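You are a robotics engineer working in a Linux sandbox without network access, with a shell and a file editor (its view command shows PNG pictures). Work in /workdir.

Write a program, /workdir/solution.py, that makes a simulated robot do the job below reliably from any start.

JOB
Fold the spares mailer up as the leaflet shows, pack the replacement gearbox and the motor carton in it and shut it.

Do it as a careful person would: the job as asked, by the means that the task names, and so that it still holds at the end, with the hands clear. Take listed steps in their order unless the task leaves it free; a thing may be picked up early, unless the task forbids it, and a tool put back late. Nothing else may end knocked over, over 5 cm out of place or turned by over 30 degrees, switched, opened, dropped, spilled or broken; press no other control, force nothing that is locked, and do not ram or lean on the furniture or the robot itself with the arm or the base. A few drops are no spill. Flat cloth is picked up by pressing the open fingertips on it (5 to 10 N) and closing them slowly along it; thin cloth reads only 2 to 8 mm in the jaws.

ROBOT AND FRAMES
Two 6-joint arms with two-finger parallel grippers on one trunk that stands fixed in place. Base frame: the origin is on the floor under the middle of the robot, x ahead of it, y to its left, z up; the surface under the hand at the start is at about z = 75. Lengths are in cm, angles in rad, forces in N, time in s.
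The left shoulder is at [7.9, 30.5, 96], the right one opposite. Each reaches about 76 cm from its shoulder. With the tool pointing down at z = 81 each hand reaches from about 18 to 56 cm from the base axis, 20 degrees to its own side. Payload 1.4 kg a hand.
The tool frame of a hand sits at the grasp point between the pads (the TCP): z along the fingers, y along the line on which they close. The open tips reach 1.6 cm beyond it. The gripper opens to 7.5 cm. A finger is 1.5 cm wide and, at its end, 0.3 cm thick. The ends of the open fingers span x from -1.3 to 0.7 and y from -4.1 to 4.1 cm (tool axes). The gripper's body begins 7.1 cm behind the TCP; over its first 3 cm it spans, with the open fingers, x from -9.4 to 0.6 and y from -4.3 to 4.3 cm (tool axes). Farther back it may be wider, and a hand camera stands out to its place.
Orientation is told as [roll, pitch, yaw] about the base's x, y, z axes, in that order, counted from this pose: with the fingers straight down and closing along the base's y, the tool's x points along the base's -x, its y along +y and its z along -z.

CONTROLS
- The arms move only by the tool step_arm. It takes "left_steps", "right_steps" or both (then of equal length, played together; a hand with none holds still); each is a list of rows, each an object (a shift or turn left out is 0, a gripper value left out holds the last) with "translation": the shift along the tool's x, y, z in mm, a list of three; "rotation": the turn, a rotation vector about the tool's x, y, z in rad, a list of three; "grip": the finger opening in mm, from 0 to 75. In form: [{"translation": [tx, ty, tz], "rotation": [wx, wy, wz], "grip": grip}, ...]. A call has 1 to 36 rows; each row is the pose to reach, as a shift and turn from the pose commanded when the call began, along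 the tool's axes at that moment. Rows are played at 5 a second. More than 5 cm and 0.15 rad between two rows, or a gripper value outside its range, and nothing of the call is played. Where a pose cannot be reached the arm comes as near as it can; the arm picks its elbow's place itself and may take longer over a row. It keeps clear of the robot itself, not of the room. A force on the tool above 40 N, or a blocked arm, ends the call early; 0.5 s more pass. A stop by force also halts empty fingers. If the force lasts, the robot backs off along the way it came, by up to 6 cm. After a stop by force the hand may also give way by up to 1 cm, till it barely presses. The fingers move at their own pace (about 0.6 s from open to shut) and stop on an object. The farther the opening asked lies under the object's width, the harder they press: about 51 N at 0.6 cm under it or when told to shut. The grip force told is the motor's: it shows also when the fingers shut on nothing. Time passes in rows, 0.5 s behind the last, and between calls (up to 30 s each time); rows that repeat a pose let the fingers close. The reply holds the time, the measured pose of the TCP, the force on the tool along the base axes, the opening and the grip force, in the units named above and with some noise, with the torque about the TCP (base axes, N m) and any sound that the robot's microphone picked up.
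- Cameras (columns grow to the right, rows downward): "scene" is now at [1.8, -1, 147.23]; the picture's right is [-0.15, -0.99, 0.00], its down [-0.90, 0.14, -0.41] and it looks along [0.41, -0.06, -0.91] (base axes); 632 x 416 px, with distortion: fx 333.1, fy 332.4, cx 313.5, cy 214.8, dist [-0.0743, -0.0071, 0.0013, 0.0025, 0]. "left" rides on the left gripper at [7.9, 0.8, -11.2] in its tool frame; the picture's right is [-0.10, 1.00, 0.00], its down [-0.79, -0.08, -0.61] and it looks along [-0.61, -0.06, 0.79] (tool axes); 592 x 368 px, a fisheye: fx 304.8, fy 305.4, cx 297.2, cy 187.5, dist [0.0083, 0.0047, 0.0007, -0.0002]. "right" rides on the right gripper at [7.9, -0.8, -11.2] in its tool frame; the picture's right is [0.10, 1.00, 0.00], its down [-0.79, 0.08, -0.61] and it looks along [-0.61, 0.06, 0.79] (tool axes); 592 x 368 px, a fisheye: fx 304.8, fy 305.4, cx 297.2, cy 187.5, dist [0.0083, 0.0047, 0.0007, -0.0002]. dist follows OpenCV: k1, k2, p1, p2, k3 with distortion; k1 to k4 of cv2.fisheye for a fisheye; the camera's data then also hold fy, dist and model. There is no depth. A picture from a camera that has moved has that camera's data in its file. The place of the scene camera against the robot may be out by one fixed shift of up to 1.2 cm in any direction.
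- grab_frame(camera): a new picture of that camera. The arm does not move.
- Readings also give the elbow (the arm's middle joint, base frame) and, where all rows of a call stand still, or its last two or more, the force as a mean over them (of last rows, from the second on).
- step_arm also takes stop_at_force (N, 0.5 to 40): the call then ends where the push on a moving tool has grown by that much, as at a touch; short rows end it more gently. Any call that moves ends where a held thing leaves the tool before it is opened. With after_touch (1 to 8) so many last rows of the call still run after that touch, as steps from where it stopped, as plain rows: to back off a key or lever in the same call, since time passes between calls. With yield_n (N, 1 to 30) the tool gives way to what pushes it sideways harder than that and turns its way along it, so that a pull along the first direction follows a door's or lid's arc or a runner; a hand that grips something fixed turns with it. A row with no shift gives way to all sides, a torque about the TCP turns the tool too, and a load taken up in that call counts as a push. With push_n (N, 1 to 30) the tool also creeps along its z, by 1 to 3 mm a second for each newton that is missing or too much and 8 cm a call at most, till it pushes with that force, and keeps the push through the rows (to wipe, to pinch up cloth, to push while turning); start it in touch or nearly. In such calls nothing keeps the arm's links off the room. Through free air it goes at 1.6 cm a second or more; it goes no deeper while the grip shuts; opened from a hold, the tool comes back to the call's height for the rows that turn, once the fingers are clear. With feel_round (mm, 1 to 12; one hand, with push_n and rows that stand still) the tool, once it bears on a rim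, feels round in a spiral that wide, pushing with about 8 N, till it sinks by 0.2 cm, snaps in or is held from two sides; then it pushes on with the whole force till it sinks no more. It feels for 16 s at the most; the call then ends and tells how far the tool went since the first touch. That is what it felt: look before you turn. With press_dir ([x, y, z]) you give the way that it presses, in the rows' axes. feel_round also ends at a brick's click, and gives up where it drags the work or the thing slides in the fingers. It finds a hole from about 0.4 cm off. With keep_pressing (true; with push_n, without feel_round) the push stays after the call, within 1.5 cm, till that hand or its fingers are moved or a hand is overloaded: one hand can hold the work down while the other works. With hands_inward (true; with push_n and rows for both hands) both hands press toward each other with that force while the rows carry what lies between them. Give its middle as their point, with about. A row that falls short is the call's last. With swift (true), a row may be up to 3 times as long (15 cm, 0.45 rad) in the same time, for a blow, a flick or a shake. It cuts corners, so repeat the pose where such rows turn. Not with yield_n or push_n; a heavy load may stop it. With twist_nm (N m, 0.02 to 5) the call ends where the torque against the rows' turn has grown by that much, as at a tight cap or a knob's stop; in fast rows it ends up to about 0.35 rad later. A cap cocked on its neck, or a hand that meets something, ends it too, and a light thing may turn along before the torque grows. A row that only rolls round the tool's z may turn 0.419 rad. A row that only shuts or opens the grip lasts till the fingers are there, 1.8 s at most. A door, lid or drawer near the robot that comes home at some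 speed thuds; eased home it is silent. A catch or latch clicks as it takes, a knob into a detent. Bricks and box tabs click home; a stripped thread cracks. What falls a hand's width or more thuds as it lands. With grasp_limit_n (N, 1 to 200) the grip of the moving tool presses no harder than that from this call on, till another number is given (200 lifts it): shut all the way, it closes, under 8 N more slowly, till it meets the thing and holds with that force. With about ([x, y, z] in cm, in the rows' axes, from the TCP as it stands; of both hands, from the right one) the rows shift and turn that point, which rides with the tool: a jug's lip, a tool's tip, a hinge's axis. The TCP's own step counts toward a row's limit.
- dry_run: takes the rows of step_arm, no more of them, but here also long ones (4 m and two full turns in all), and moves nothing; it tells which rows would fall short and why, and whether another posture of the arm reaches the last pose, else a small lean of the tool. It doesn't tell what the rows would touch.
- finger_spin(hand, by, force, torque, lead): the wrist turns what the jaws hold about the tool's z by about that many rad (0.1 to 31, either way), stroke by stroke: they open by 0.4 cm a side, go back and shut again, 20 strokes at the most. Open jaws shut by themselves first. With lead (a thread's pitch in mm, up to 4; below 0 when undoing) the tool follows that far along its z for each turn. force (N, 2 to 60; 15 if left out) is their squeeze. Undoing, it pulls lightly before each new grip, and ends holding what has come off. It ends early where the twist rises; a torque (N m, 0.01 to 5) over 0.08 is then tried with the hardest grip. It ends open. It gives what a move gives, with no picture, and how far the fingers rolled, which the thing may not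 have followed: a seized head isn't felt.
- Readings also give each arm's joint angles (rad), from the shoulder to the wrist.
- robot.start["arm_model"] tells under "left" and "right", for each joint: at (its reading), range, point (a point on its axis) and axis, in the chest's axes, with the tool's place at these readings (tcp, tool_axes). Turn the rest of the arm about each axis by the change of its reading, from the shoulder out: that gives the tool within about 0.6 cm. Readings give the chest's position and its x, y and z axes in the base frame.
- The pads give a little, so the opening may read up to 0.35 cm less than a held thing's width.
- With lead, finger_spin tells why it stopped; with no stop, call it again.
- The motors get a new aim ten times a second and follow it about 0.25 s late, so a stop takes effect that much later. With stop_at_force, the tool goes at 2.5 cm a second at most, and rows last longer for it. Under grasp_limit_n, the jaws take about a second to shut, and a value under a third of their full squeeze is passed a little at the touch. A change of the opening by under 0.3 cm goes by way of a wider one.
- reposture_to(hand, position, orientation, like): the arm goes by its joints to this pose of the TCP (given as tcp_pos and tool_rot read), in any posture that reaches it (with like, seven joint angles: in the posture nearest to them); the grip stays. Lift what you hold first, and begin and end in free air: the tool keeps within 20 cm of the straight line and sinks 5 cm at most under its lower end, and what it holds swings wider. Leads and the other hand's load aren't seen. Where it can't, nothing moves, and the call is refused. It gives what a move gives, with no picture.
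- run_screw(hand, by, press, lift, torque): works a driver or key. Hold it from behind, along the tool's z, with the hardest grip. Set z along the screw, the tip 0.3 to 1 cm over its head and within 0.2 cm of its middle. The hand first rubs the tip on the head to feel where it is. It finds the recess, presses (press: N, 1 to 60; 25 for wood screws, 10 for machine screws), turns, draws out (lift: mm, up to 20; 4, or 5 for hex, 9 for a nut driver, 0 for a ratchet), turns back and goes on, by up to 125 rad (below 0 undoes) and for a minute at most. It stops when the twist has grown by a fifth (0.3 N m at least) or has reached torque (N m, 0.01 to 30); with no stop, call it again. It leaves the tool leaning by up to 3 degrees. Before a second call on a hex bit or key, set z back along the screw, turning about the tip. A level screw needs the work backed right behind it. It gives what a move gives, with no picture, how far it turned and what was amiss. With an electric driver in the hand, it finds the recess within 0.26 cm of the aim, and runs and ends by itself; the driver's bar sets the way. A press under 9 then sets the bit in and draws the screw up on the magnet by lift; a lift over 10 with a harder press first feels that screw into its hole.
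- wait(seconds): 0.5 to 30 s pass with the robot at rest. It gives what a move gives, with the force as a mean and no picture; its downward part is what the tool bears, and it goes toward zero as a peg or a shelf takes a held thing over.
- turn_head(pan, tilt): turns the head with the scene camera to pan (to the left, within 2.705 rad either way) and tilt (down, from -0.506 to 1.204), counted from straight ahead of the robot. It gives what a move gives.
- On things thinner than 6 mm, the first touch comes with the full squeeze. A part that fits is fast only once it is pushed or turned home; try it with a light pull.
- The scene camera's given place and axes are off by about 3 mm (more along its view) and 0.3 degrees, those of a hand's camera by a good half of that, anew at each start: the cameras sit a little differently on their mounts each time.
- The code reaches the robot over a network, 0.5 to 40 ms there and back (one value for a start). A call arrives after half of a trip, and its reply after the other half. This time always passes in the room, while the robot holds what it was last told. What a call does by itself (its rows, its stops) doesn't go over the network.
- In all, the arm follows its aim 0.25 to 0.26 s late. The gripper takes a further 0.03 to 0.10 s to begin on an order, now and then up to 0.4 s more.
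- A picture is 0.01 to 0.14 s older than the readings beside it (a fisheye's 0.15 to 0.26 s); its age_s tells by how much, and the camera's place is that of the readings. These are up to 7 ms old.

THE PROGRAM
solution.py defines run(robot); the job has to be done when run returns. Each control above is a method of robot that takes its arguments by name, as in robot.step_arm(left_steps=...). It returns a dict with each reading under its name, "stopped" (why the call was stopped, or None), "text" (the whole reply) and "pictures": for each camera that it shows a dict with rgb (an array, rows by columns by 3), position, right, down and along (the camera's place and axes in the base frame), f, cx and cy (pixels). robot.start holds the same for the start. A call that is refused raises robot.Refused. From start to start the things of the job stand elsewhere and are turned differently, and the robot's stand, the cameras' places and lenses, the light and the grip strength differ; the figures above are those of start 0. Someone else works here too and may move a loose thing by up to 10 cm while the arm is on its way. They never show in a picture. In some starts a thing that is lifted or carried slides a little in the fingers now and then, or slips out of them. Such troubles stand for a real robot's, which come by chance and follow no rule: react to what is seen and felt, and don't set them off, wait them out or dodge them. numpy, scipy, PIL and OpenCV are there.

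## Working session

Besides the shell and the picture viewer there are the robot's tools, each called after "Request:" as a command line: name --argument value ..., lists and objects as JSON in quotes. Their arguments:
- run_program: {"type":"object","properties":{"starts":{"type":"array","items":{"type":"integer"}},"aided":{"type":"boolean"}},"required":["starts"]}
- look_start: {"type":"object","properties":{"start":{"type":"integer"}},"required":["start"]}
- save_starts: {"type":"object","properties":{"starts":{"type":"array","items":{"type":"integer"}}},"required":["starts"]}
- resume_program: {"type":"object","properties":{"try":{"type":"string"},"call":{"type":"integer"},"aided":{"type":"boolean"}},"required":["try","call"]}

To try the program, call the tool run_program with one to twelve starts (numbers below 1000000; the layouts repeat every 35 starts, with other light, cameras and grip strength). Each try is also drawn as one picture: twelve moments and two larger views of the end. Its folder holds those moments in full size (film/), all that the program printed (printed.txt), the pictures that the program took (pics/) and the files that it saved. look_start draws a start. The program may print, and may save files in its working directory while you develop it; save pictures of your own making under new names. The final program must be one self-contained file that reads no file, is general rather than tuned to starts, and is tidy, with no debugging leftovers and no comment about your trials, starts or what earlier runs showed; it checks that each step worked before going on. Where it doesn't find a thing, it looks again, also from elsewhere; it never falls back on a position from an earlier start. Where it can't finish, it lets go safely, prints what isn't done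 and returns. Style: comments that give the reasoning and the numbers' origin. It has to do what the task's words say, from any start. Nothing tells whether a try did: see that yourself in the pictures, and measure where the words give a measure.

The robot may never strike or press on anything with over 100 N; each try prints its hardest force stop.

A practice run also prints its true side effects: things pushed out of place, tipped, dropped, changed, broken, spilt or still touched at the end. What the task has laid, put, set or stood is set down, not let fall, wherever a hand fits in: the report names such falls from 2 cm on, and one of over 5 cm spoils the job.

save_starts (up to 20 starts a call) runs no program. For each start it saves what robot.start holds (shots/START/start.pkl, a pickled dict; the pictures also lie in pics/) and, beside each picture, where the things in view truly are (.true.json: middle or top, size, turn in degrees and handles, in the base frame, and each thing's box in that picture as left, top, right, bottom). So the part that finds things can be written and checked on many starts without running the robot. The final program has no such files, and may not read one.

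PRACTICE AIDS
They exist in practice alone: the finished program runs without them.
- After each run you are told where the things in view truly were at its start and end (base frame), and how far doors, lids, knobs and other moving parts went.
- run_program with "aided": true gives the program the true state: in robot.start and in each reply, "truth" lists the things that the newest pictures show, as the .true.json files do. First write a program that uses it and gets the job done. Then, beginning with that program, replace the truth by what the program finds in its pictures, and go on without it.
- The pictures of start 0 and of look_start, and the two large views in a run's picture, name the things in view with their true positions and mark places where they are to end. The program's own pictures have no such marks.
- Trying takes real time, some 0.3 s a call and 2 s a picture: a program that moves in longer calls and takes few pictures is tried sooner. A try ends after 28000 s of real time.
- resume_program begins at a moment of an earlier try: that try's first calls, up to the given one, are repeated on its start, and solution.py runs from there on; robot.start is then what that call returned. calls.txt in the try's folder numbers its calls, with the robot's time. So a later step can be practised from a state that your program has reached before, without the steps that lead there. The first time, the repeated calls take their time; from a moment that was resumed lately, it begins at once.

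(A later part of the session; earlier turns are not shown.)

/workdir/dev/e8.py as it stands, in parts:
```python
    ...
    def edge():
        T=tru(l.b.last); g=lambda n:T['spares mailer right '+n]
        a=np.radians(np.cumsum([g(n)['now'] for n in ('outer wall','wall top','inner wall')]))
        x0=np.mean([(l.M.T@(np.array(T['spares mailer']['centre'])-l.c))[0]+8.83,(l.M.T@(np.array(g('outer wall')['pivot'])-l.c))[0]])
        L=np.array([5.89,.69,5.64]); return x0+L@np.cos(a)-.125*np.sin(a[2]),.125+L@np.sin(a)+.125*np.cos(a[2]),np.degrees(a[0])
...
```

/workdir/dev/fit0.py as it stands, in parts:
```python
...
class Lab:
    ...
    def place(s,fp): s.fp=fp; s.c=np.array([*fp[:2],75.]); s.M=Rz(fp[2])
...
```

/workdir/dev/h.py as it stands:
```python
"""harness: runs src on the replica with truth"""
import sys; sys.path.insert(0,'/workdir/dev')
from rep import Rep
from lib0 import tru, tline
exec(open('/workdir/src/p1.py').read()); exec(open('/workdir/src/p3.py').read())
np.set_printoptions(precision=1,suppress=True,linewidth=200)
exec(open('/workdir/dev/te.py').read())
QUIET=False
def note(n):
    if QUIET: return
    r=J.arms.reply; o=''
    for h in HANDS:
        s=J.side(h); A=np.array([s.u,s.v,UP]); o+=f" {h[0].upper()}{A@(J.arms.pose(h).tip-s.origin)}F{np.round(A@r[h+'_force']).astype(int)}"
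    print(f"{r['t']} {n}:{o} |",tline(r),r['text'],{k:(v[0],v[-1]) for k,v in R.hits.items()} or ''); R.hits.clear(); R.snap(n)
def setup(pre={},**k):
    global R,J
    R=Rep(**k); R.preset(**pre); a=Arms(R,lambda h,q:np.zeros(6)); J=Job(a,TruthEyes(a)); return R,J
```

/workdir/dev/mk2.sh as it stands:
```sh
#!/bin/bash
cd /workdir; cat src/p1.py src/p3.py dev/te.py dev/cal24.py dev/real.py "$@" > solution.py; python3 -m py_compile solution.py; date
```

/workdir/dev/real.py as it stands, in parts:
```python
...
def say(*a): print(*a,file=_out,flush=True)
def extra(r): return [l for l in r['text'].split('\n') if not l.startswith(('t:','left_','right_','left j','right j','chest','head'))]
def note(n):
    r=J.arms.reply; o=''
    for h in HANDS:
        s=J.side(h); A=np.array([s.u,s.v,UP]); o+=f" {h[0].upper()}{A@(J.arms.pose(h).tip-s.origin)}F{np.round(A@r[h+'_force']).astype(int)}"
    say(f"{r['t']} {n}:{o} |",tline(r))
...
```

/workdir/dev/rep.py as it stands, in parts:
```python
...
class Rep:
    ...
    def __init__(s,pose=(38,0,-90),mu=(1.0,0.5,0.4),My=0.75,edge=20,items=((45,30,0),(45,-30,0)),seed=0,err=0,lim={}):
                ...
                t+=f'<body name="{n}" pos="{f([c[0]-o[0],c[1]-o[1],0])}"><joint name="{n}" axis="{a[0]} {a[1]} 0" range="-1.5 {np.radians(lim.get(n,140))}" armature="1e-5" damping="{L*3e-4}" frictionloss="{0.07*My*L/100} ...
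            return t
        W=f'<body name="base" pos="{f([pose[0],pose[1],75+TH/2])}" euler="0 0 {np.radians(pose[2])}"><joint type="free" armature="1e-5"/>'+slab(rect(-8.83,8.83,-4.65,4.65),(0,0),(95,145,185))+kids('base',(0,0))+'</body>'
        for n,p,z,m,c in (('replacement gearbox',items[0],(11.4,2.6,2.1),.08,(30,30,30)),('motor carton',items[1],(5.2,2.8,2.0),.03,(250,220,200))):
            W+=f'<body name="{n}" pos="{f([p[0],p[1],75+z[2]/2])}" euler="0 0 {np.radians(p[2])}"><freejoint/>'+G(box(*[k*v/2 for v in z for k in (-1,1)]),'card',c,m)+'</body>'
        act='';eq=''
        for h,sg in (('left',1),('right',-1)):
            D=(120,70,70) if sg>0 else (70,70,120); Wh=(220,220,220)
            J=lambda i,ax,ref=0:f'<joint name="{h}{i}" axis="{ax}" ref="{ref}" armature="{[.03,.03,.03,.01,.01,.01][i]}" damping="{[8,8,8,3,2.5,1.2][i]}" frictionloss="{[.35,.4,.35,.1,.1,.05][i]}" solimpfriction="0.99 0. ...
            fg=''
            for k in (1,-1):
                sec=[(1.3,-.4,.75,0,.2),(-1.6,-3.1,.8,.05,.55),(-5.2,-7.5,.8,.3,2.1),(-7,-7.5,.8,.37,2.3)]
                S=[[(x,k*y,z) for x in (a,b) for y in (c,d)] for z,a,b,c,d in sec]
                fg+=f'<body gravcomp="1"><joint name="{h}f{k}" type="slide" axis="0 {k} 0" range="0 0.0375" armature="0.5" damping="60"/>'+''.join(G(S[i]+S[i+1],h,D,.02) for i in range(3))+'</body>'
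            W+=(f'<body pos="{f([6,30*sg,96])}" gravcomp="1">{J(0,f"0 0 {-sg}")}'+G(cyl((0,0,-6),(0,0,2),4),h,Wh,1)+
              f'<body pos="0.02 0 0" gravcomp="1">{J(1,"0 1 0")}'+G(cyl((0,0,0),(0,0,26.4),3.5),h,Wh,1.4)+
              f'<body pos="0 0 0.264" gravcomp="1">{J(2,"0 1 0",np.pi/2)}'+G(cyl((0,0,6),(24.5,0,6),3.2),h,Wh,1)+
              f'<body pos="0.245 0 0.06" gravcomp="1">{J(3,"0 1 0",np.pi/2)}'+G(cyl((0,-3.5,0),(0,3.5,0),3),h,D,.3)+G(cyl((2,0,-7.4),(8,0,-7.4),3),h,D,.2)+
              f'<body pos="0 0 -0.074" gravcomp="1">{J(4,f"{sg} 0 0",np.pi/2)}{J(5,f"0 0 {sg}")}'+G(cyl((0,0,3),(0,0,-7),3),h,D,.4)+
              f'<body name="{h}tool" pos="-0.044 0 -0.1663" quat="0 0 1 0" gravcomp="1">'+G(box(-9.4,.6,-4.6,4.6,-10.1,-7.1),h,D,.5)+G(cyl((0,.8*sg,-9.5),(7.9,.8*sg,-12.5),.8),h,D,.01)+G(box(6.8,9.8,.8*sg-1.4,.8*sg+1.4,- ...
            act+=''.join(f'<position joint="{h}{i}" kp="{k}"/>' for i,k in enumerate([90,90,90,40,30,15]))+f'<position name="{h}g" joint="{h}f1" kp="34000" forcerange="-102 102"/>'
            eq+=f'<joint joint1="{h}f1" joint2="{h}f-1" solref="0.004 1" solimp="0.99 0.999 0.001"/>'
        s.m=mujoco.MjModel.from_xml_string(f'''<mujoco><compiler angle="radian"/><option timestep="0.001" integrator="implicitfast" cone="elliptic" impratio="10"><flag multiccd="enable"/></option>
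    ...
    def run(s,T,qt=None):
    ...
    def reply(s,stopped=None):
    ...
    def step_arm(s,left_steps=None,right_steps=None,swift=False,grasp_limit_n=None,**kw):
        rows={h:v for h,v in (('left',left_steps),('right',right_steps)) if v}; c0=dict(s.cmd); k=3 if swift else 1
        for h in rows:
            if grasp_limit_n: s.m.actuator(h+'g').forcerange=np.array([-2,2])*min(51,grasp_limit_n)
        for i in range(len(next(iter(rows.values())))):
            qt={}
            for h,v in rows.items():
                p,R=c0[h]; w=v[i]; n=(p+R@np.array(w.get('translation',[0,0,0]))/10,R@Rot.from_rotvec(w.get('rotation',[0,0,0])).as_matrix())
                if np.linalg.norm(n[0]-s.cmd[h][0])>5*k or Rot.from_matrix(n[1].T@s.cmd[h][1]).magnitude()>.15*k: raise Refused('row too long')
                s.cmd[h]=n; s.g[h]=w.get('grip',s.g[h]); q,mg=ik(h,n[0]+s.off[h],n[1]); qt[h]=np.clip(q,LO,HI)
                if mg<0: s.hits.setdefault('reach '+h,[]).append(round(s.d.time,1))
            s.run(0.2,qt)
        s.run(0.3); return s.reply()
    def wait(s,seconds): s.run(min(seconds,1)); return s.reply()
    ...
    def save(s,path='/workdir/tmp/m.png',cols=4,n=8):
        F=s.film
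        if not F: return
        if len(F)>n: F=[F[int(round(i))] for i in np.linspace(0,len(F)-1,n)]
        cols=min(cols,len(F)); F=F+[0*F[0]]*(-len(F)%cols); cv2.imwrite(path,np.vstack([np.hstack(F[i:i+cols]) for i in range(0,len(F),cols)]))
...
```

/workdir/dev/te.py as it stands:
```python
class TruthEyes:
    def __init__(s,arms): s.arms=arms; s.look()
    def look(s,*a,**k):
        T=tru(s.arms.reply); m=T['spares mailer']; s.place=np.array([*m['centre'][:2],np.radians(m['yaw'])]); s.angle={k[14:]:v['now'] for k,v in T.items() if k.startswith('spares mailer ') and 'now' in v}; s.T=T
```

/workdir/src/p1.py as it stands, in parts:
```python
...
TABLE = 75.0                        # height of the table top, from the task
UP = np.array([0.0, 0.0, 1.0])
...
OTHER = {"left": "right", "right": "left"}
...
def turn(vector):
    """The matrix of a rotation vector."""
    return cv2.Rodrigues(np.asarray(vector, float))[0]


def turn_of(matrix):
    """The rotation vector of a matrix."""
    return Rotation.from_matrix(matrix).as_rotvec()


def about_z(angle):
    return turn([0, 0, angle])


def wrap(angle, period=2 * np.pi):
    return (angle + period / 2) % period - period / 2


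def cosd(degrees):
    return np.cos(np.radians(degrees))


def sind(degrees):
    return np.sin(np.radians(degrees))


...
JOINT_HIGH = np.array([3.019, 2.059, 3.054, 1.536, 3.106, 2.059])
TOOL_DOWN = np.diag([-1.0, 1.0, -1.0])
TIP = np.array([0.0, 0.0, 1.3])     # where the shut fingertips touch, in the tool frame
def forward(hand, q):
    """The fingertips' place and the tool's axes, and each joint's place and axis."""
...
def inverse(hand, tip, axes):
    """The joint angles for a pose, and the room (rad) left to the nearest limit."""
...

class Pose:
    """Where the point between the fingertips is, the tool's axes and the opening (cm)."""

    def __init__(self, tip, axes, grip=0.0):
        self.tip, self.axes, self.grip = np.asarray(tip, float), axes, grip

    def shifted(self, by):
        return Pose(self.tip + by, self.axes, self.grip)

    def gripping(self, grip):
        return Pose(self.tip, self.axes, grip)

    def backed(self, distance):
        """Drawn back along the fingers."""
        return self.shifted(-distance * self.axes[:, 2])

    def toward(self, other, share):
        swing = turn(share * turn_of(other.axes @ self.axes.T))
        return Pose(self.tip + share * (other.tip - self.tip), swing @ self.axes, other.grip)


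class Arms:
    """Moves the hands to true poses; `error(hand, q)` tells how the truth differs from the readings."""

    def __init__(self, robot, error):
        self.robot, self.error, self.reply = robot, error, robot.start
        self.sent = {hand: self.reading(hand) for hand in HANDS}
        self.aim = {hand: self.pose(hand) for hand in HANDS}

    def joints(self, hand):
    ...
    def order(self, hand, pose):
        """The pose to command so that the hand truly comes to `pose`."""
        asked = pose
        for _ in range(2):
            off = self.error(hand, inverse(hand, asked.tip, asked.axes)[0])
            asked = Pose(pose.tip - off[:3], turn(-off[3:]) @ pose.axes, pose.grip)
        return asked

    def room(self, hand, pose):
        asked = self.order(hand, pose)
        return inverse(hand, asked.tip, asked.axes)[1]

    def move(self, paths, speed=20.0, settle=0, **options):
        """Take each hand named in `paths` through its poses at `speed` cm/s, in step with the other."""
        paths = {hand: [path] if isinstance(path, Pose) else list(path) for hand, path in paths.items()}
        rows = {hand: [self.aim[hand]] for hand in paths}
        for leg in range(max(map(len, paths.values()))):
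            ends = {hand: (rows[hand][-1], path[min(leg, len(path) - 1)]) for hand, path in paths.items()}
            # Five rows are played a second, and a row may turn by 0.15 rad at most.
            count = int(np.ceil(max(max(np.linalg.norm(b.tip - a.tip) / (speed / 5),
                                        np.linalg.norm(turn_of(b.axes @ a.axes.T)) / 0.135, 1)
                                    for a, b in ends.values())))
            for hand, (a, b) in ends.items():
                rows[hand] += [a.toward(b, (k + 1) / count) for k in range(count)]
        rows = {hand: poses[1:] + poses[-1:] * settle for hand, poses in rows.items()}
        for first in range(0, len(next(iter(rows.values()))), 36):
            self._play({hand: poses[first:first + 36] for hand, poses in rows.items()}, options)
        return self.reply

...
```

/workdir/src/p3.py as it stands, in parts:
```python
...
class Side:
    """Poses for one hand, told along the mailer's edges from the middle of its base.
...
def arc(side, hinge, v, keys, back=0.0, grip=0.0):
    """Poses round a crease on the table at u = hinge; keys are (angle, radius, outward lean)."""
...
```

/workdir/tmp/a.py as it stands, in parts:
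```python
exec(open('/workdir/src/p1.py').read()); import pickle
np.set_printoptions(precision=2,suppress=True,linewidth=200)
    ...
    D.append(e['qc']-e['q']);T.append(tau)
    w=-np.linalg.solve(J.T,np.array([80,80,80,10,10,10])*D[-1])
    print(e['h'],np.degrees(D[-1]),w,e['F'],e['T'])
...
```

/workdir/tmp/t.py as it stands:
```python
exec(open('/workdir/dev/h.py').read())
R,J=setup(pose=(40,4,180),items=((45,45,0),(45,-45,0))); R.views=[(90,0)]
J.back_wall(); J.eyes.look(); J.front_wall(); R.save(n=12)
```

```bash
cd /workdir && python3 - <<'E'
import re
s=open('dev/rep.py').read()
s=s.replace('[90,90,90,40,30,15]','[80,80,80,10,10,10]').replace('[8,8,8,3,2.5,1.2]','[7,7,7,1.2,1.2,1.0]').replace('[.35,.4,.35,.1,.1,.05]','[.4,.5,.4,.09,.1,.05]').replace('s.run(0.3); return s.reply()','s.run(0.4); return s.reply()')
open('dev/rep.py','w').write(s)
s=open('dev/real.py').read().replace("'chest','head'","'chest','head','stops so'"); open('dev/real.py','w').write(s)
s=open('src/p1.py').read()
a=s.index('class Pose:'); b=s.index('class Arms:')
s=s[:a]+'''class Pose:
    """The point between the fingertips, the tool's axes, the opening and the force (N) to exert."""

    def __init__(self, tip, axes, grip=0.0, force=(0, 0, 0)):
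        self.tip, self.axes, self.grip, self.force = np.asarray(tip, float), axes, grip, np.asarray(force, float)

    def shifted(self, by):
        return Pose(self.tip + by, self.axes, self.grip, self.force)

    def raised(self, by):
        return self.shifted(by * UP)

    def backed(self, by):
        """Drawn back along the fingers."""
        return self.shifted(-by * self.axes[:, 2])

    def gripping(self, grip):
        return Pose(self.tip, self.axes, grip, self.force)

    def pushing(self, force):
        return Pose(self.tip, self.axes, self.grip, force * np.ones(3))

    def toward(self, other, share):
        swing = turn(share * turn_of(other.axes @ self.axes.T))
        return Pose(self.tip + share * (other.tip - self.tip), swing @ self.axes, other.grip,
                    self.force + share * (other.force - self.force))


'''+s[b:]
s=s.replace('''TOOL_DOWN = np''','''STIFFNESS = np.array([80, 80, 80, 10, 10, 10]) * 100.0   # N cm/rad: joint torque over joint lag
TOOL_DOWN = np''')
s=s.replace('''pose.axes, pose.grip)
        return asked''','''pose.axes, pose.grip)
        if pose.force.any():
            # The joints are springs: lead each by the torque that the force asks of it.
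            q = inverse(hand, asked.tip, asked.axes)[0]
            tip, _, places, spins = forward(hand, q)
            lead = np.cross(spins, tip - places) @ pose.force / STIFFNESS
            asked = Pose(*forward(hand, q + lead)[:2], pose.grip)
        return asked''')
s=s.replace('''            count = int(np.ceil(max(max(np.linalg.norm(b.tip - a.tip) / (speed / 5),
                                        np.linalg.norm(turn_of(b.axes @ a.axes.T)) / 0.135, 1)
                                    for a, b in ends.values())))
''','''            asked = [(self.order(hand, a), self.order(hand, b)) for hand, (a, b) in ends.items()]
            count = int(np.ceil(max(max(np.linalg.norm(b.tip - a.tip) / (speed / 5),
                                        np.linalg.norm(turn_of(b.axes @ a.axes.T)) / 0.13, 1)
                                    for a, b in asked)))
''')
open('src/p1.py','w').write(s)
s=open('src/p3.py').read()
s=s[:s.index('def arc')]+'''def arc(side, hinge, v, radius, keys, back=0.0, grip=0.0):
    """Poses round a crease that lies on the table at u = hinge.

    A key is the angle, the outward lean, and the forces toward the crease and along the way.
    """
    keys = np.array(keys, float)
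    poses = []
    for a, b in zip(keys, keys[1:]):
        for angle, out, inward, onward in np.linspace(a, b, int(np.ceil(abs(b[0] - a[0]) / 10)) + 1)[1:]:
            radial = cosd(angle) * side.u + sind(angle) * UP
            ahead = cosd(angle) * UP - sind(angle) * side.u
            pose = side(hinge, v, 0, out, back, grip).shifted(radius * radial)
            poses.append(pose.pushing(onward * ahead - inward * radial))
    return poses


class Job:
    def __init__(self, arms, eyes):
        self.arms, self.eyes, self.move = arms, eyes, arms.move

    def side(self, hand):
        return Side(hand, self.eyes.place)

    def lid_hand(self):
        return "left" if np.cos(self.eyes.place[2]) > 0 else "right"

    def pin_and_butt(self, hold, pin, work, edge):
        u = self.side(work).u
        beside = edge.shifted(0.8 * u)
        self.move({hold: pin.raised(1.5), work: beside.raised(1.5)}, settle=1)
        self.move({hold: [pin, pin.pushing(-15 * UP)], work: [beside, beside.pushing(-2 * UP)]}, 8)
        self.move({work: edge.pushing(-1.0 * UP - 5 * u)}, 6, settle=1); note('butt')

    def back_wall(self):
        work = self.lid_hand()
        hold = OTHER[work]
        w, h = self.side(work), self.side(hold)
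        self.move({hold: h(3.3, 0, 8, 48), work: w(26, 0, 8, -3)})
        self.pin_and_butt(hold, h(3.3, 0, 0.3, 48), work, w(25.05, 0, 0, -3))
        self.move({work: arc(w, 19.5, 0, 5.55, [(0, -3, 5, 0), (10, -3, 5, 2), (40, 0, 4, 2), (95, 15, 3, 2)])}, 5); note('tuck')
        self.move({work: [w(25, 0, 5, 25), w(24.5, 0, 6.5, 35, grip=4), w(21.5, 0, 2.6, 38, grip=4)]}, 12); note('around')
        self.move({work: w(21.5, 0, 2.6, 38)}, settle=1); note('pinch')
        self.move({work: arc(w, 4.65, 0, 17.0, [(9, 38, 0, 0), (25, 25, -1, 1), (85, -10, -1, 1), (50, 5, 0, 0)])}, 15); note('carry')
        self.move({work: [self.arms.aim[work].gripping(3)] * 2 + [self.arms.aim[work].gripping(3).backed(4), w(22, 0, 14, 40), w(19, 0, 8, 65), w(13.5, 0, 5, 65)]}); note('under')
        self.move({work: arc(w, 4.65, 0, 10, [(30, 65, 0, 0), (60, 60, 0, 0.5), (90, 45, 0, 1.3), (142, 15, 0, 1.6)])}, 12); note('140')
        self.move({work: arc(w, 4.65, 0, 10, [(142, 15, 0, 1.6), (90, 45, 0, 0), (55, 55, 0, 0)])}, 15); note('off')

    def front_wall(self):
        hold = self.lid_hand()
        work = OTHER[hold]
        w, h = self.side(work), self.side(hold)
        self.move({hold: [h(18, 10, 16, 20, 10), h(13, 14, 24, 15, 25), h(0, 12, 22, 12, 25), h(0, 4, 8, 12, 25)],
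                   work: [self.arms.aim[work].pushing(0).raised(2), w(11.7, -2.5, 5, -3, 10)]}); note('pre')
        self.pin_and_butt(hold, h(1.2, 1, 0.3, 12, 25), work, w(10.7, -2.5, 0, -3, 10))
        self.move({work: arc(w, 4.65, -2.5, 6.05, [(0, -3, 5, 0), (10, -3, 5, 2), (40, 0, 4, 2), (95, 20, 3, 2), (140, 25, 3, 3.5)], 10)}, 5); note('140')
        self.move({work: arc(w, 4.65, -2.5, 5.5, [(140, 25, 2, 3.5), (60, 40, 0, 0)], 10) + [w(12, 0, 8, 40)]}, 15); note('off')
'''
open('src/p3.py','w').write(s)
E
python3 tmp/t.py
```

```text
6.3 butt: L[3.5 0.1 0.4]F[ 1  0 16] R[25.1 -0.   0. ]F[7 4 1] | M[40.0, 4.0, 75.13] 180.0 tilt0   
8.9 tuck: L[3.5 0.1 0.4]F[ 1  0 16] R[20.2  0.   5.4]F[ 4 -1  4] | M[40.0, 4.07, 75.13] 179.9 tilt0 T=84  
10.9 around: L[3.4 0.1 0.4]F[ 1  0 16] R[21.8 -0.1  2.7]F[ 1 -1  1] | M[40.01, 4.07, 75.12] 179.9 tilt0 T=45  
11.7 pinch: L[3.4 0.  0.4]F[ 1  0 16] R[21.6 -0.1  2.8]F[ 1 -1  1] | M[40.01, 4.07, 75.13] 179.9 tilt0 T=51  
15.5 carry: L[ 3.4 -0.   0.4]F[ 1  0 16] R[15.9 -0.3 13. ]F[-2 -5  2] | M[40.11, 4.2, 75.13] -179.4 tilt0 B=30 LID=16 T=41  {'reach right': (14.1, 14.3)}
18.7 under: L[ 3.4 -0.1  0.4]F[ 0  0 16] R[13.6 -0.1  5.1]F[ 2 -2  1] | M[40.11, 4.22, 75.13] -179.3 tilt0 B=32 LID=14 T=42  
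21.5 140: L[ 3.4 -0.1  0.4]F[ 1  0 15] R[-2.9  0.2  7.7]F[8 6 5] | M[40.11, 4.22, 75.13] -179.3 tilt0 B=132 LID=7 T=17  
23.9 off: L[ 3.4 -0.1  0.4]F[ 0  0 16] R[10.4 -0.   8.3]F[ 0 -1  1] | M[40.12, 4.23, 75.13] -179.3 tilt0 B=74 LID=15 T=43  
28.5 pre: L[11.7 -2.6  5. ]F[ 2  2 -1] R[-0.1  4.2  8.5]F[-1  2  3] | M[41.24, 4.2, 75.78] -179.3 tilt8 B=68 LID=24 T=69  
32.7 butt: L[10.9 -2.5  0.1]F[8 3 2] R[0.2 1.1 0.6]F[-4 -1 15] | M[44.17, 4.55, 75.14] -177.4 tilt0 B=7 LID=92 T=123  
36.3 140: L[ 1.  -3.3  5.5]F[ 8  2 12] R[0.5 1.1 0.6]F[ 0 -1 15] | M[44.18, 4.34, 75.14] -177.5 tilt0 F=66 B=8 LID=88 T=127  {'hands': (35.5, 36.3)}
38.9 off: L[12.  -0.   7.8]F[-1  3 -1] R[0.5 1.1 0.6]F[-1  0 16] | M[44.17, 4.32, 75.13] -177.4 tilt0 F=61 B=12 LID=84 T=128  {'hands': (36.3, 36.7)}
```

View /workdir/tmp/m.png

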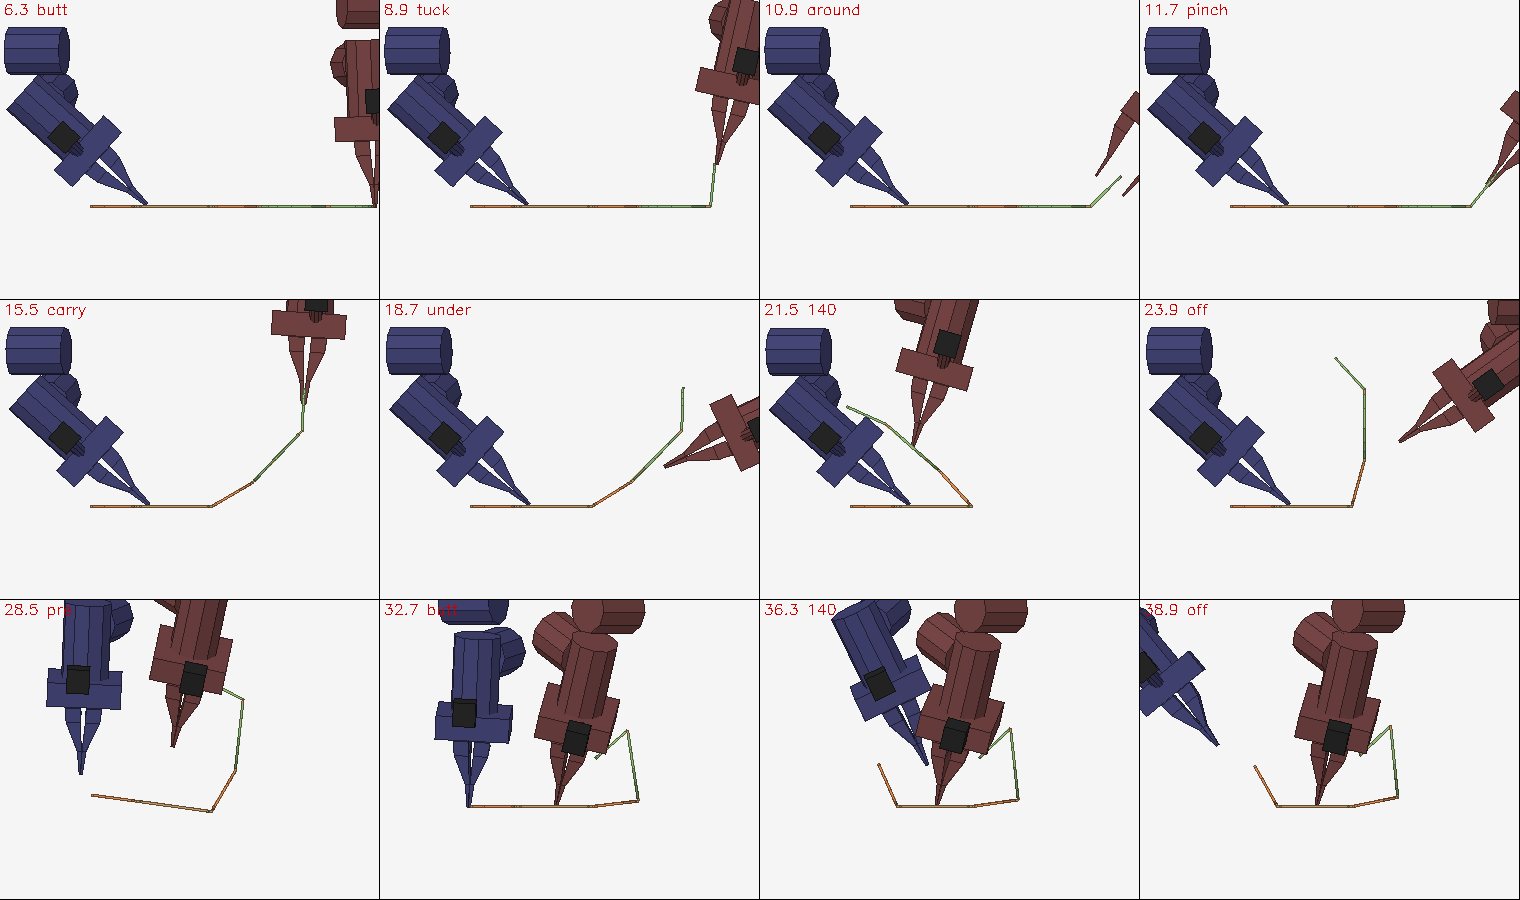

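```bash
cd /workdir && python3 - <<'E'
s=open('src/p3.py').read()
s=s[:s.index('    def back_wall')]+'''    def back_wall(self):
        work = self.lid_hand()
        hold = OTHER[work]
        w, h = self.side(work), self.side(hold)
        self.move({hold: h(2, 0, 8, 45), work: w(26, 0, 8, -3, 10)})
        self.pin_and_butt(hold, h(2, 0, 0.3, 45), work, w(25.05, 0, 0, -3, 10))
        self.move({work: arc(w, 19.5, 0, 5.55, [(0, -3, 5, 0), (10, -3, 5, 2), (40, 0, 4, 2), (88, 15, 3, 2)], 10)}, 5); note('tuck')

        def on_tuck(wall, tuck, pull=0.0):
            u = 4.65 + 14.85 * cosd(wall) + 3.4 * cosd(wall + tuck)
            z = 14.85 * sind(wall) + 3.4 * sind(wall + tuck)
            return w(u, 0, z, 90 - wall - tuck, 5 + wall / 4).pushing(pull * (cosd(wall + 35) * w.u + sind(wall + 35) * UP))
        grasp = on_tuck(0, 45).gripping(3.5)
        self.move({work: [w(25, 0, 5, 25, 5), grasp.backed(4), grasp]}, 12); note('around')
        self.move({work: grasp.gripping(0)}, settle=1)
        self.move({work: [on_tuck(a, 45 - a * 0.33, 2) for a in range(10, 90, 15)]}, 15); note('carry')
        rest = on_tuck(42, 40)
        self.move({work: [on_tuck(65, 28), rest] + [rest.gripping(3)] * 2 + [rest.gripping(3).backed(4), w(22, 0, 16, 30), w(22, 0, 9, 60), w(14, 0, 5, 65)],
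                   hold: [self.arms.aim[hold]] * 4 + [h(2, 0, 0.3, 45), h(2, 0, 2, 45), h(9, 2.5, 2, 50), h(9, 2.5, 0.3, 50), h(9, 2.5, 0.3, 50).pushing(-12 * UP)]}); note('under')
        self.move({work: arc(w, 4.65, 0, 10, [(30, 65, 0, 0), (60, 60, 0.5, 0.5), (90, 45, 1, 1.3), (143, 15, 0.5, 1.8)])}, 12, settle=2); note('140')
        self.move({work: arc(w, 4.65, 0, 10, [(142, 15, 0, 1.6), (90, 45, 0, 0), (55, 55, 0, 0)])}, 15); note('off')

    def front_wall(self):
        hold = self.lid_hand()
        work = OTHER[hold]
        w, h = self.side(work), self.side(hold)
        self.move({hold: [h(18, 10, 14, 20, 10), h(13, 16, 20, 0, 25), h(-2, 14, 18, 0, 30), h(-2, 6, 4, 0, 35)],
                   work: [self.arms.aim[work].pushing(0), self.arms.aim[work].pushing(0).raised(2), w(13, -4, 5, 10, 10)]}); note('pre')
        self.pin_and_butt(hold, h(1.2, 3, 0.3, 0, 35), work, w(10.7, -4, 0, -3, 10))
        self.move({work: arc(w, 4.65, -4, 6.05, [(0, -3, 5, 0), (10, -3, 5, 2), (40, 5, 4, 2), (95, 25, 3, 2.5), (145, 30, 3, 4)], 10)}, 5, settle=2); note('140')
        self.move({work: arc(w, 4.65, -4, 5.5, [(140, 30, 2, 3.5), (60, 40, 0, 0)], 10) + [w(12, 0, 8, 40)]}, 15); note('off')
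'''
open('src/p3.py','w').write(s)
E
sed -i 's/R.views=\[(90,0)\]/R.views=[(80,15)]/' tmp/t.py; python3 tmp/t.py
```

```text
6.5 butt: L[2.2 0.1 0.4]F[ 1  0 16] R[25.   0.   0.1]F[7 3 2] | M[40.01, 4.02, 75.12] 180.0 tilt0   
8.9 tuck: L[2.2 0.  0.4]F[ 1  0 16] R[21.6  0.1  5.2]F[ 6 -1  4] | M[40.01, 4.09, 75.12] 179.9 tilt0 T=69  
10.9 around: L[2.2 0.  0.4]F[ 1  0 16] R[22.1 -0.1  2.5]F[ 1 -1  1] | M[40.02, 4.11, 75.13] 179.9 tilt0 T=36  
14.5 carry: L[ 2.2 -0.   0.4]F[ 1  0 16] R[ 5.6 -0.1 18.4]F[ 6  2 -3] | M[40.04, 4.13, 75.13] 179.9 tilt0 B=78 LID=7 T=18  
19.3 under: L[9.  2.5 0.4]F[ 0  0 13] R[14.1 -0.1  5. ]F[ 1 -2  1] | M[40.04, 4.13, 75.13] 179.9 tilt0 B=37 LID=-1 T=36  
22.5 140: L[9.  2.5 0.4]F[ 0  0 13] R[-2.8  0.1  6.3]F[7 5 2] | M[40.04, 4.14, 75.19] 179.9 tilt1 F=1 B=138 LID=7 T=27 lbe=-2 rbe=-2  
24.9 off: L[9.  2.5 0.4]F[ 0  0 13] R[10.4 -0.   8.3]F[ 0 -1  1] | M[40.04, 4.14, 75.13] 179.9 tilt0 B=78 T=34 lbe=-0 rbe=-0  
29.3 pre: L[13.  -4.1  5. ]F[1 2 0] R[-2.   6.3  4. ]F[-1  0  1] | M[40.04, 4.14, 75.13] 179.9 tilt0 B=77 T=35  
33.5 butt: L[10.7 -4.   0.1]F[7 3 2] R[1.3 3.  0.7]F[ 1  1 17] | M[39.96, 4.08, 75.12] 179.7 tilt0 B=74 T=35  
37.9 140: L[ 1.3 -3.   1.6]F[ 1 -1  1] R[1.4 3.1 0.7]F[ 1  1 18] | M[39.85, 3.96, 75.12] 179.1 tilt0 F=11 B=72 T=35  
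40.5 off: L[12.   0.1  7.6]F[-1  1 -2] R[1.3 3.2 0.7]F[ 1  1 18] | M[39.77, 3.93, 75.13] 179.0 tilt0 F=10 B=72 T=35  
```

View /workdir/tmp/m.png

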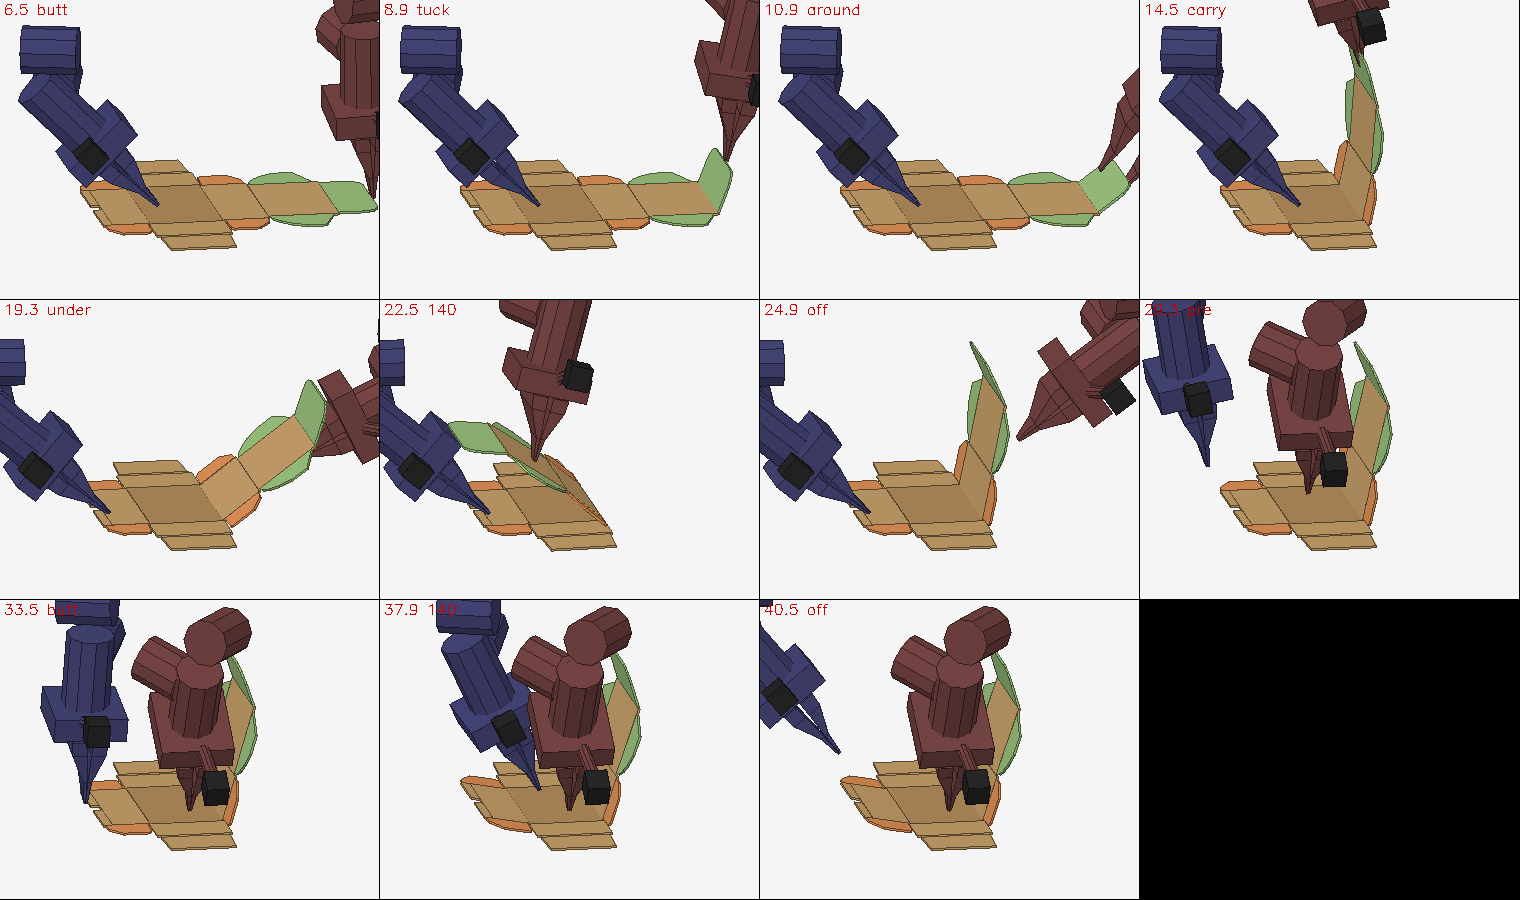

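```bash
cd /workdir && python3 - <<'E'
s=open('src/p3.py').read()
s=s[:s.index("        self.move({work: arc(w, 4.65, -4, 6.05")]+'''        self.move({work: arc(w, 4.65, -4, 6.05, [(0, -3, 5, 0), (10, 5, 6, 2), (45, 35, 6, 2.2)], 10)}, 5); note('catch')
        self.move({work: arc(w, 4.65, -4, 6.05, [(45, 35, 6, 2.2), (15, 35, 1, 0)], 10) + [w(12, -4, 1, 45, 10), w(9.5, -4, 0.5, 45, 10)]}, 10); note('under')
        self.move({work: arc(w, 4.65, -4, 4.7, [(5, 45, 0, 0), (30, 45, 0.5, 2), (95, 40, 1, 3), (145, 30, 1, 4.5)], 10)}, 6, settle=2); note('140')
        self.move({work: arc(w, 4.65, -4, 4.7, [(140, 30, 0, 3.5), (50, 45, 0, 0)], 10) + [w(13, -2, 4, 40), w(24, 0, 12, 20)]}, 20); note('off')

    def face_robot(self):
        hand = self.lid_hand()
        h = self.side(hand)
        grasp = h(-5.2, 4, 3.8, 0, 25, 3.5)
        self.move({hand: [self.arms.aim[hand].pushing(0), h(0, 4, 3, 0, 35), grasp.backed(5), grasp]})
        self.move({hand: grasp.gripping(0)}, settle=1); note('pinch')
        centre, goal = h.origin, np.array([40, 0, TABLE])
        swing = wrap(-np.pi / 2 - self.eyes.place[2])
        path = [Pose(centre + k * (goal - centre) + about_z(k * swing) @ (grasp.tip - centre), about_z(k * swing) @ grasp.axes) for k in np.linspace(0, 1, 5)[1:]]
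        self.move({hand: path}, settle=2); note('turned')
        self.move({hand: [path[-1].gripping(3.5)] * 2 + [path[-1].gripping(3.5).backed(6)]})

    def pin(self, hold):
        h = self.side(hold)
        pin = h(5.5, 0, 0.3, 15, 28)
        return [pin.backed(14), pin.backed(2), pin, pin.pushing(-15 * UP)]

    def ears(self, work):
        hold = OTHER[work]
        w = self.side(work)

        def on_ear(end, angle, z, out, back, spin=0, push=0):
            way = -sind(angle) * w.u - end * cosd(angle) * w.v
            return w(8.49 + 3.2 * cosd(angle), end * (4.9 - 3.2 * sind(angle)), z, out, back, 0, spin).shifted(-0.4 * way).pushing(push * way)
        self.move({hold: self.pin(hold), work: [w(20, 0, 10, 30, 20), w(17, -7.5, 3, 50, 20)]}); note('pin')
        self.move({work: [on_ear(-1, -35, 2.2, 50, 20), on_ear(-1, 0, 2.2, 50, 20), on_ear(-1, 45, 2.2, 50, 25, 0, 1), on_ear(-1, 90, 2.2, 45, 35, 0, 1.3), on_ear(-1, 115, 2.2, 40, 38, 0, 1.3), on_ear(-1, 140, 2.2, 35, 40, 0, 2)]}, 8, settle=1); note('back ear')
        self.move({work: [on_ear(-1, 110, 2.2, 40, 38), on_ear(-1, 65, 2.2, 40, 35), w(15, 0, 2.5, 35, 35), w(15, 7.5, 2.5, 25, 40)]}); note('out')
        self.move({work: [on_ear(1, -35, 2.2, 25, 45), on_ear(1, 0, 2.2, 25, 45), on_ear(1, 45, 2.2, 25, 35, 0, 1), on_ear(1, 90, 2.2, 25, 25, 0, 1.3), on_ear(1, 115, 2.2, 25, 15, 15, 1.3), on_ear(1, 140, 2.2, 25, 5, 35, 2)]}, 8, settle=1); note('front ear')
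        self.move({work: [on_ear(1, 115, 2.2, 25, 15, 15), on_ear(1, 90, 2.2, 25, 25), on_ear(1, 60, 2.5, 25, 25), w(14, 4, 7, 20, 25)]}); note('out')

    def side_wall(self, work):
        hold = OTHER[work]
        w = self.side(work)
        edge = w(21.25, 2.5, 0, -3, 10)
        self.move({work: [edge.shifted(0.8 * w.u).raised(1.5)]}, settle=1)
        self.move({work: [edge.shifted(0.8 * w.u), edge.shifted(0.8 * w.u).pushing(-2 * UP)]}, 8)
        self.move({work: edge.pushing(-UP - 5 * w.u)}, 6, settle=1); note('butt')
        self.move({work: arc(w, 15, 2.5, 6.25, [(0, -3, 5, 0), (10, 5, 5, 1), (50, 35, 5, 1.2)], 10)}, 5); note('catch')
        self.move({work: arc(w, 15, 2.5, 6.25, [(50, 35, 5, 1.2), (15, 35, 1, 0)], 10) + [w(22.5, 0, 1, 45, 10), w(20, 0, 0.4, 45, 10)]}, 10); note('under')
        self.move({work: arc(w, 15, 0, 5, [(5, 45, 0, 0), (30, 45, 2, 1), (95, 25, 2, 1.5), (140, 10, 1.5, 1.5)], 25)}, 6, settle=2); note('curl')
'''
open('src/p3.py','w').write(s)
E
cat > tmp/t.py <<'E'
exec(open('/workdir/dev/h.py').read())
R,J=setup(pose=(40,2,180),items=((45,45,0),(45,-45,0))); R.views=[(35,30),(0,89)]
QUIET=True
J.back_wall(); J.eyes.look(); QUIET=False; J.front_wall(); J.eyes.look(); J.face_robot(); J.eyes.look(); R.film=[]; J.ears('right'); J.side_wall('right'); R.save(n=8)
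E
python3 tmp/t.py
```

```text
29.1 pre: L[13.  -4.2  5.2]F[2 3 0] R[-2.1  6.3  4. ]F[-1  0  1] | M[40.04, 2.14, 75.13] 179.9 tilt0 B=77 T=37  
33.3 butt: L[10.7 -4.   0.1]F[7 3 2] R[1.3 3.  0.7]F[ 1  1 18] | M[39.96, 2.09, 75.13] 179.7 tilt0 B=74 T=37  
35.1 catch: L[ 9.5 -3.9  3.4]F[ 5 -4  0] R[1.4 3.1 0.7]F[ 1  1 18] | M[39.92, 1.91, 75.13] 179.0 tilt0 F=33 B=72 T=37  
36.9 under: L[ 9.8 -4.2  0.6]F[ 2 -1  2] R[1.4 3.1 0.7]F[ 1  1 18] | M[39.87, 1.89, 75.13] 178.8 tilt0 F=13 B=72 T=37  
40.7 140: L[ 0.7 -4.1  3.3]F[4 3 6] R[1.5 3.1 0.7]F[ 1  1 18] | M[39.9, 1.64, 75.13] 177.3 tilt0 F=140 B=72 T=37 lfe=-2 rfe=-2  
44.1 off: L[23.7 -0.1 11.9]F[-1  1 -1] R[1.5 3.1 0.7]F[ 2  1 18] | M[39.83, 1.57, 75.13] 176.7 tilt0 F=79 B=72 T=37  
46.9 pinch: L[24.3  1.  11.9]F[-1  1 -1] R[-5.   4.   3.9]F[0 0 1] | M[39.86, 1.83, 75.16] 176.7 tilt0 F=89 B=73 T=37  
50.9 turned: L[24.4  1.1 11.9]F[-1  0 -1] R[5.6 4.3 4.1]F[1 3 1] | M[39.98, 0.21, 75.25] -90.3 tilt1 F=87 B=75 T=37  
56.7 pin: L[5.7 0.7 0.6]F[ 2  5 21] R[16.9 -7.2  2.8]F[-1  2  1] | M[40.03, 0.18, 75.13] -90.2 tilt0 F=78 B=76 T=37  
59.9 back ear: L[5.7 0.6 0.6]F[ 2  3 21] R[ 6.6 -4.   3.2]F[4 1 0] | M[40.11, 0.25, 75.13] -89.7 tilt0 F=77 B=71 T=39 rbe=140  
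61.5 out: L[5.7 0.6 0.6]F[ 2  3 20] R[15.   7.7  2.3]F[ 1 -4 -3] | M[40.14, 0.27, 75.12] -89.5 tilt0 F=77 B=78 T=38 rbe=80  
65.3 front ear: L[5.7 0.5 0.6]F[ 2  3 20] R[6.4 2.4 2.6]F[4 1 2] | M[40.21, 0.39, 75.13] -88.9 tilt0 F=77 B=79 T=37 rfe=140 rbe=79  
67.7 out: L[5.6 0.4 0.6]F[ 2  2 20] R[13.6  3.8  7.1]F[-2 -2 -1] | M[40.15, 0.4, 75.13] -89.2 tilt0 F=76 B=78 T=37 rfe=80 rbe=79  
71.1 butt: L[5.6 0.3 0.6]F[ 1  2 20] R[21.1  2.7  0.1]F[7 3 2] | M[40.15, 0.45, 75.12] -89.1 tilt0 F=76 B=78 T=37 rfe=79 rbe=78  
72.9 catch: L[5.6 0.3 0.6]F[ 1  2 20] R[19.1  2.8  4.6]F[ 3 -1  3] | M[40.11, 0.52, 75.13] -89.3 tilt0 F=77 B=78 T=37 rfe=79 rbe=78 rt=25 ri=24  
74.9 under: L[5.6 0.3 0.6]F[ 1  2 19] R[20.2 -0.2  0.5]F[ 2 -1  2] | M[40.1, 0.54, 75.12] -89.4 tilt0 F=77 B=78 T=37 rfe=79 rbe=78 rt=7 ri=7  
78.9 curl: L[5.6 0.2 0.6]F[ 1  2 19] R[12.   0.4  2.9]F[4 2 3] | M[40.02, 0.6, 75.13] -89.9 tilt0 F=77 B=78 T=37 rfe=78 rbe=78 rt=118 ri=24  
```

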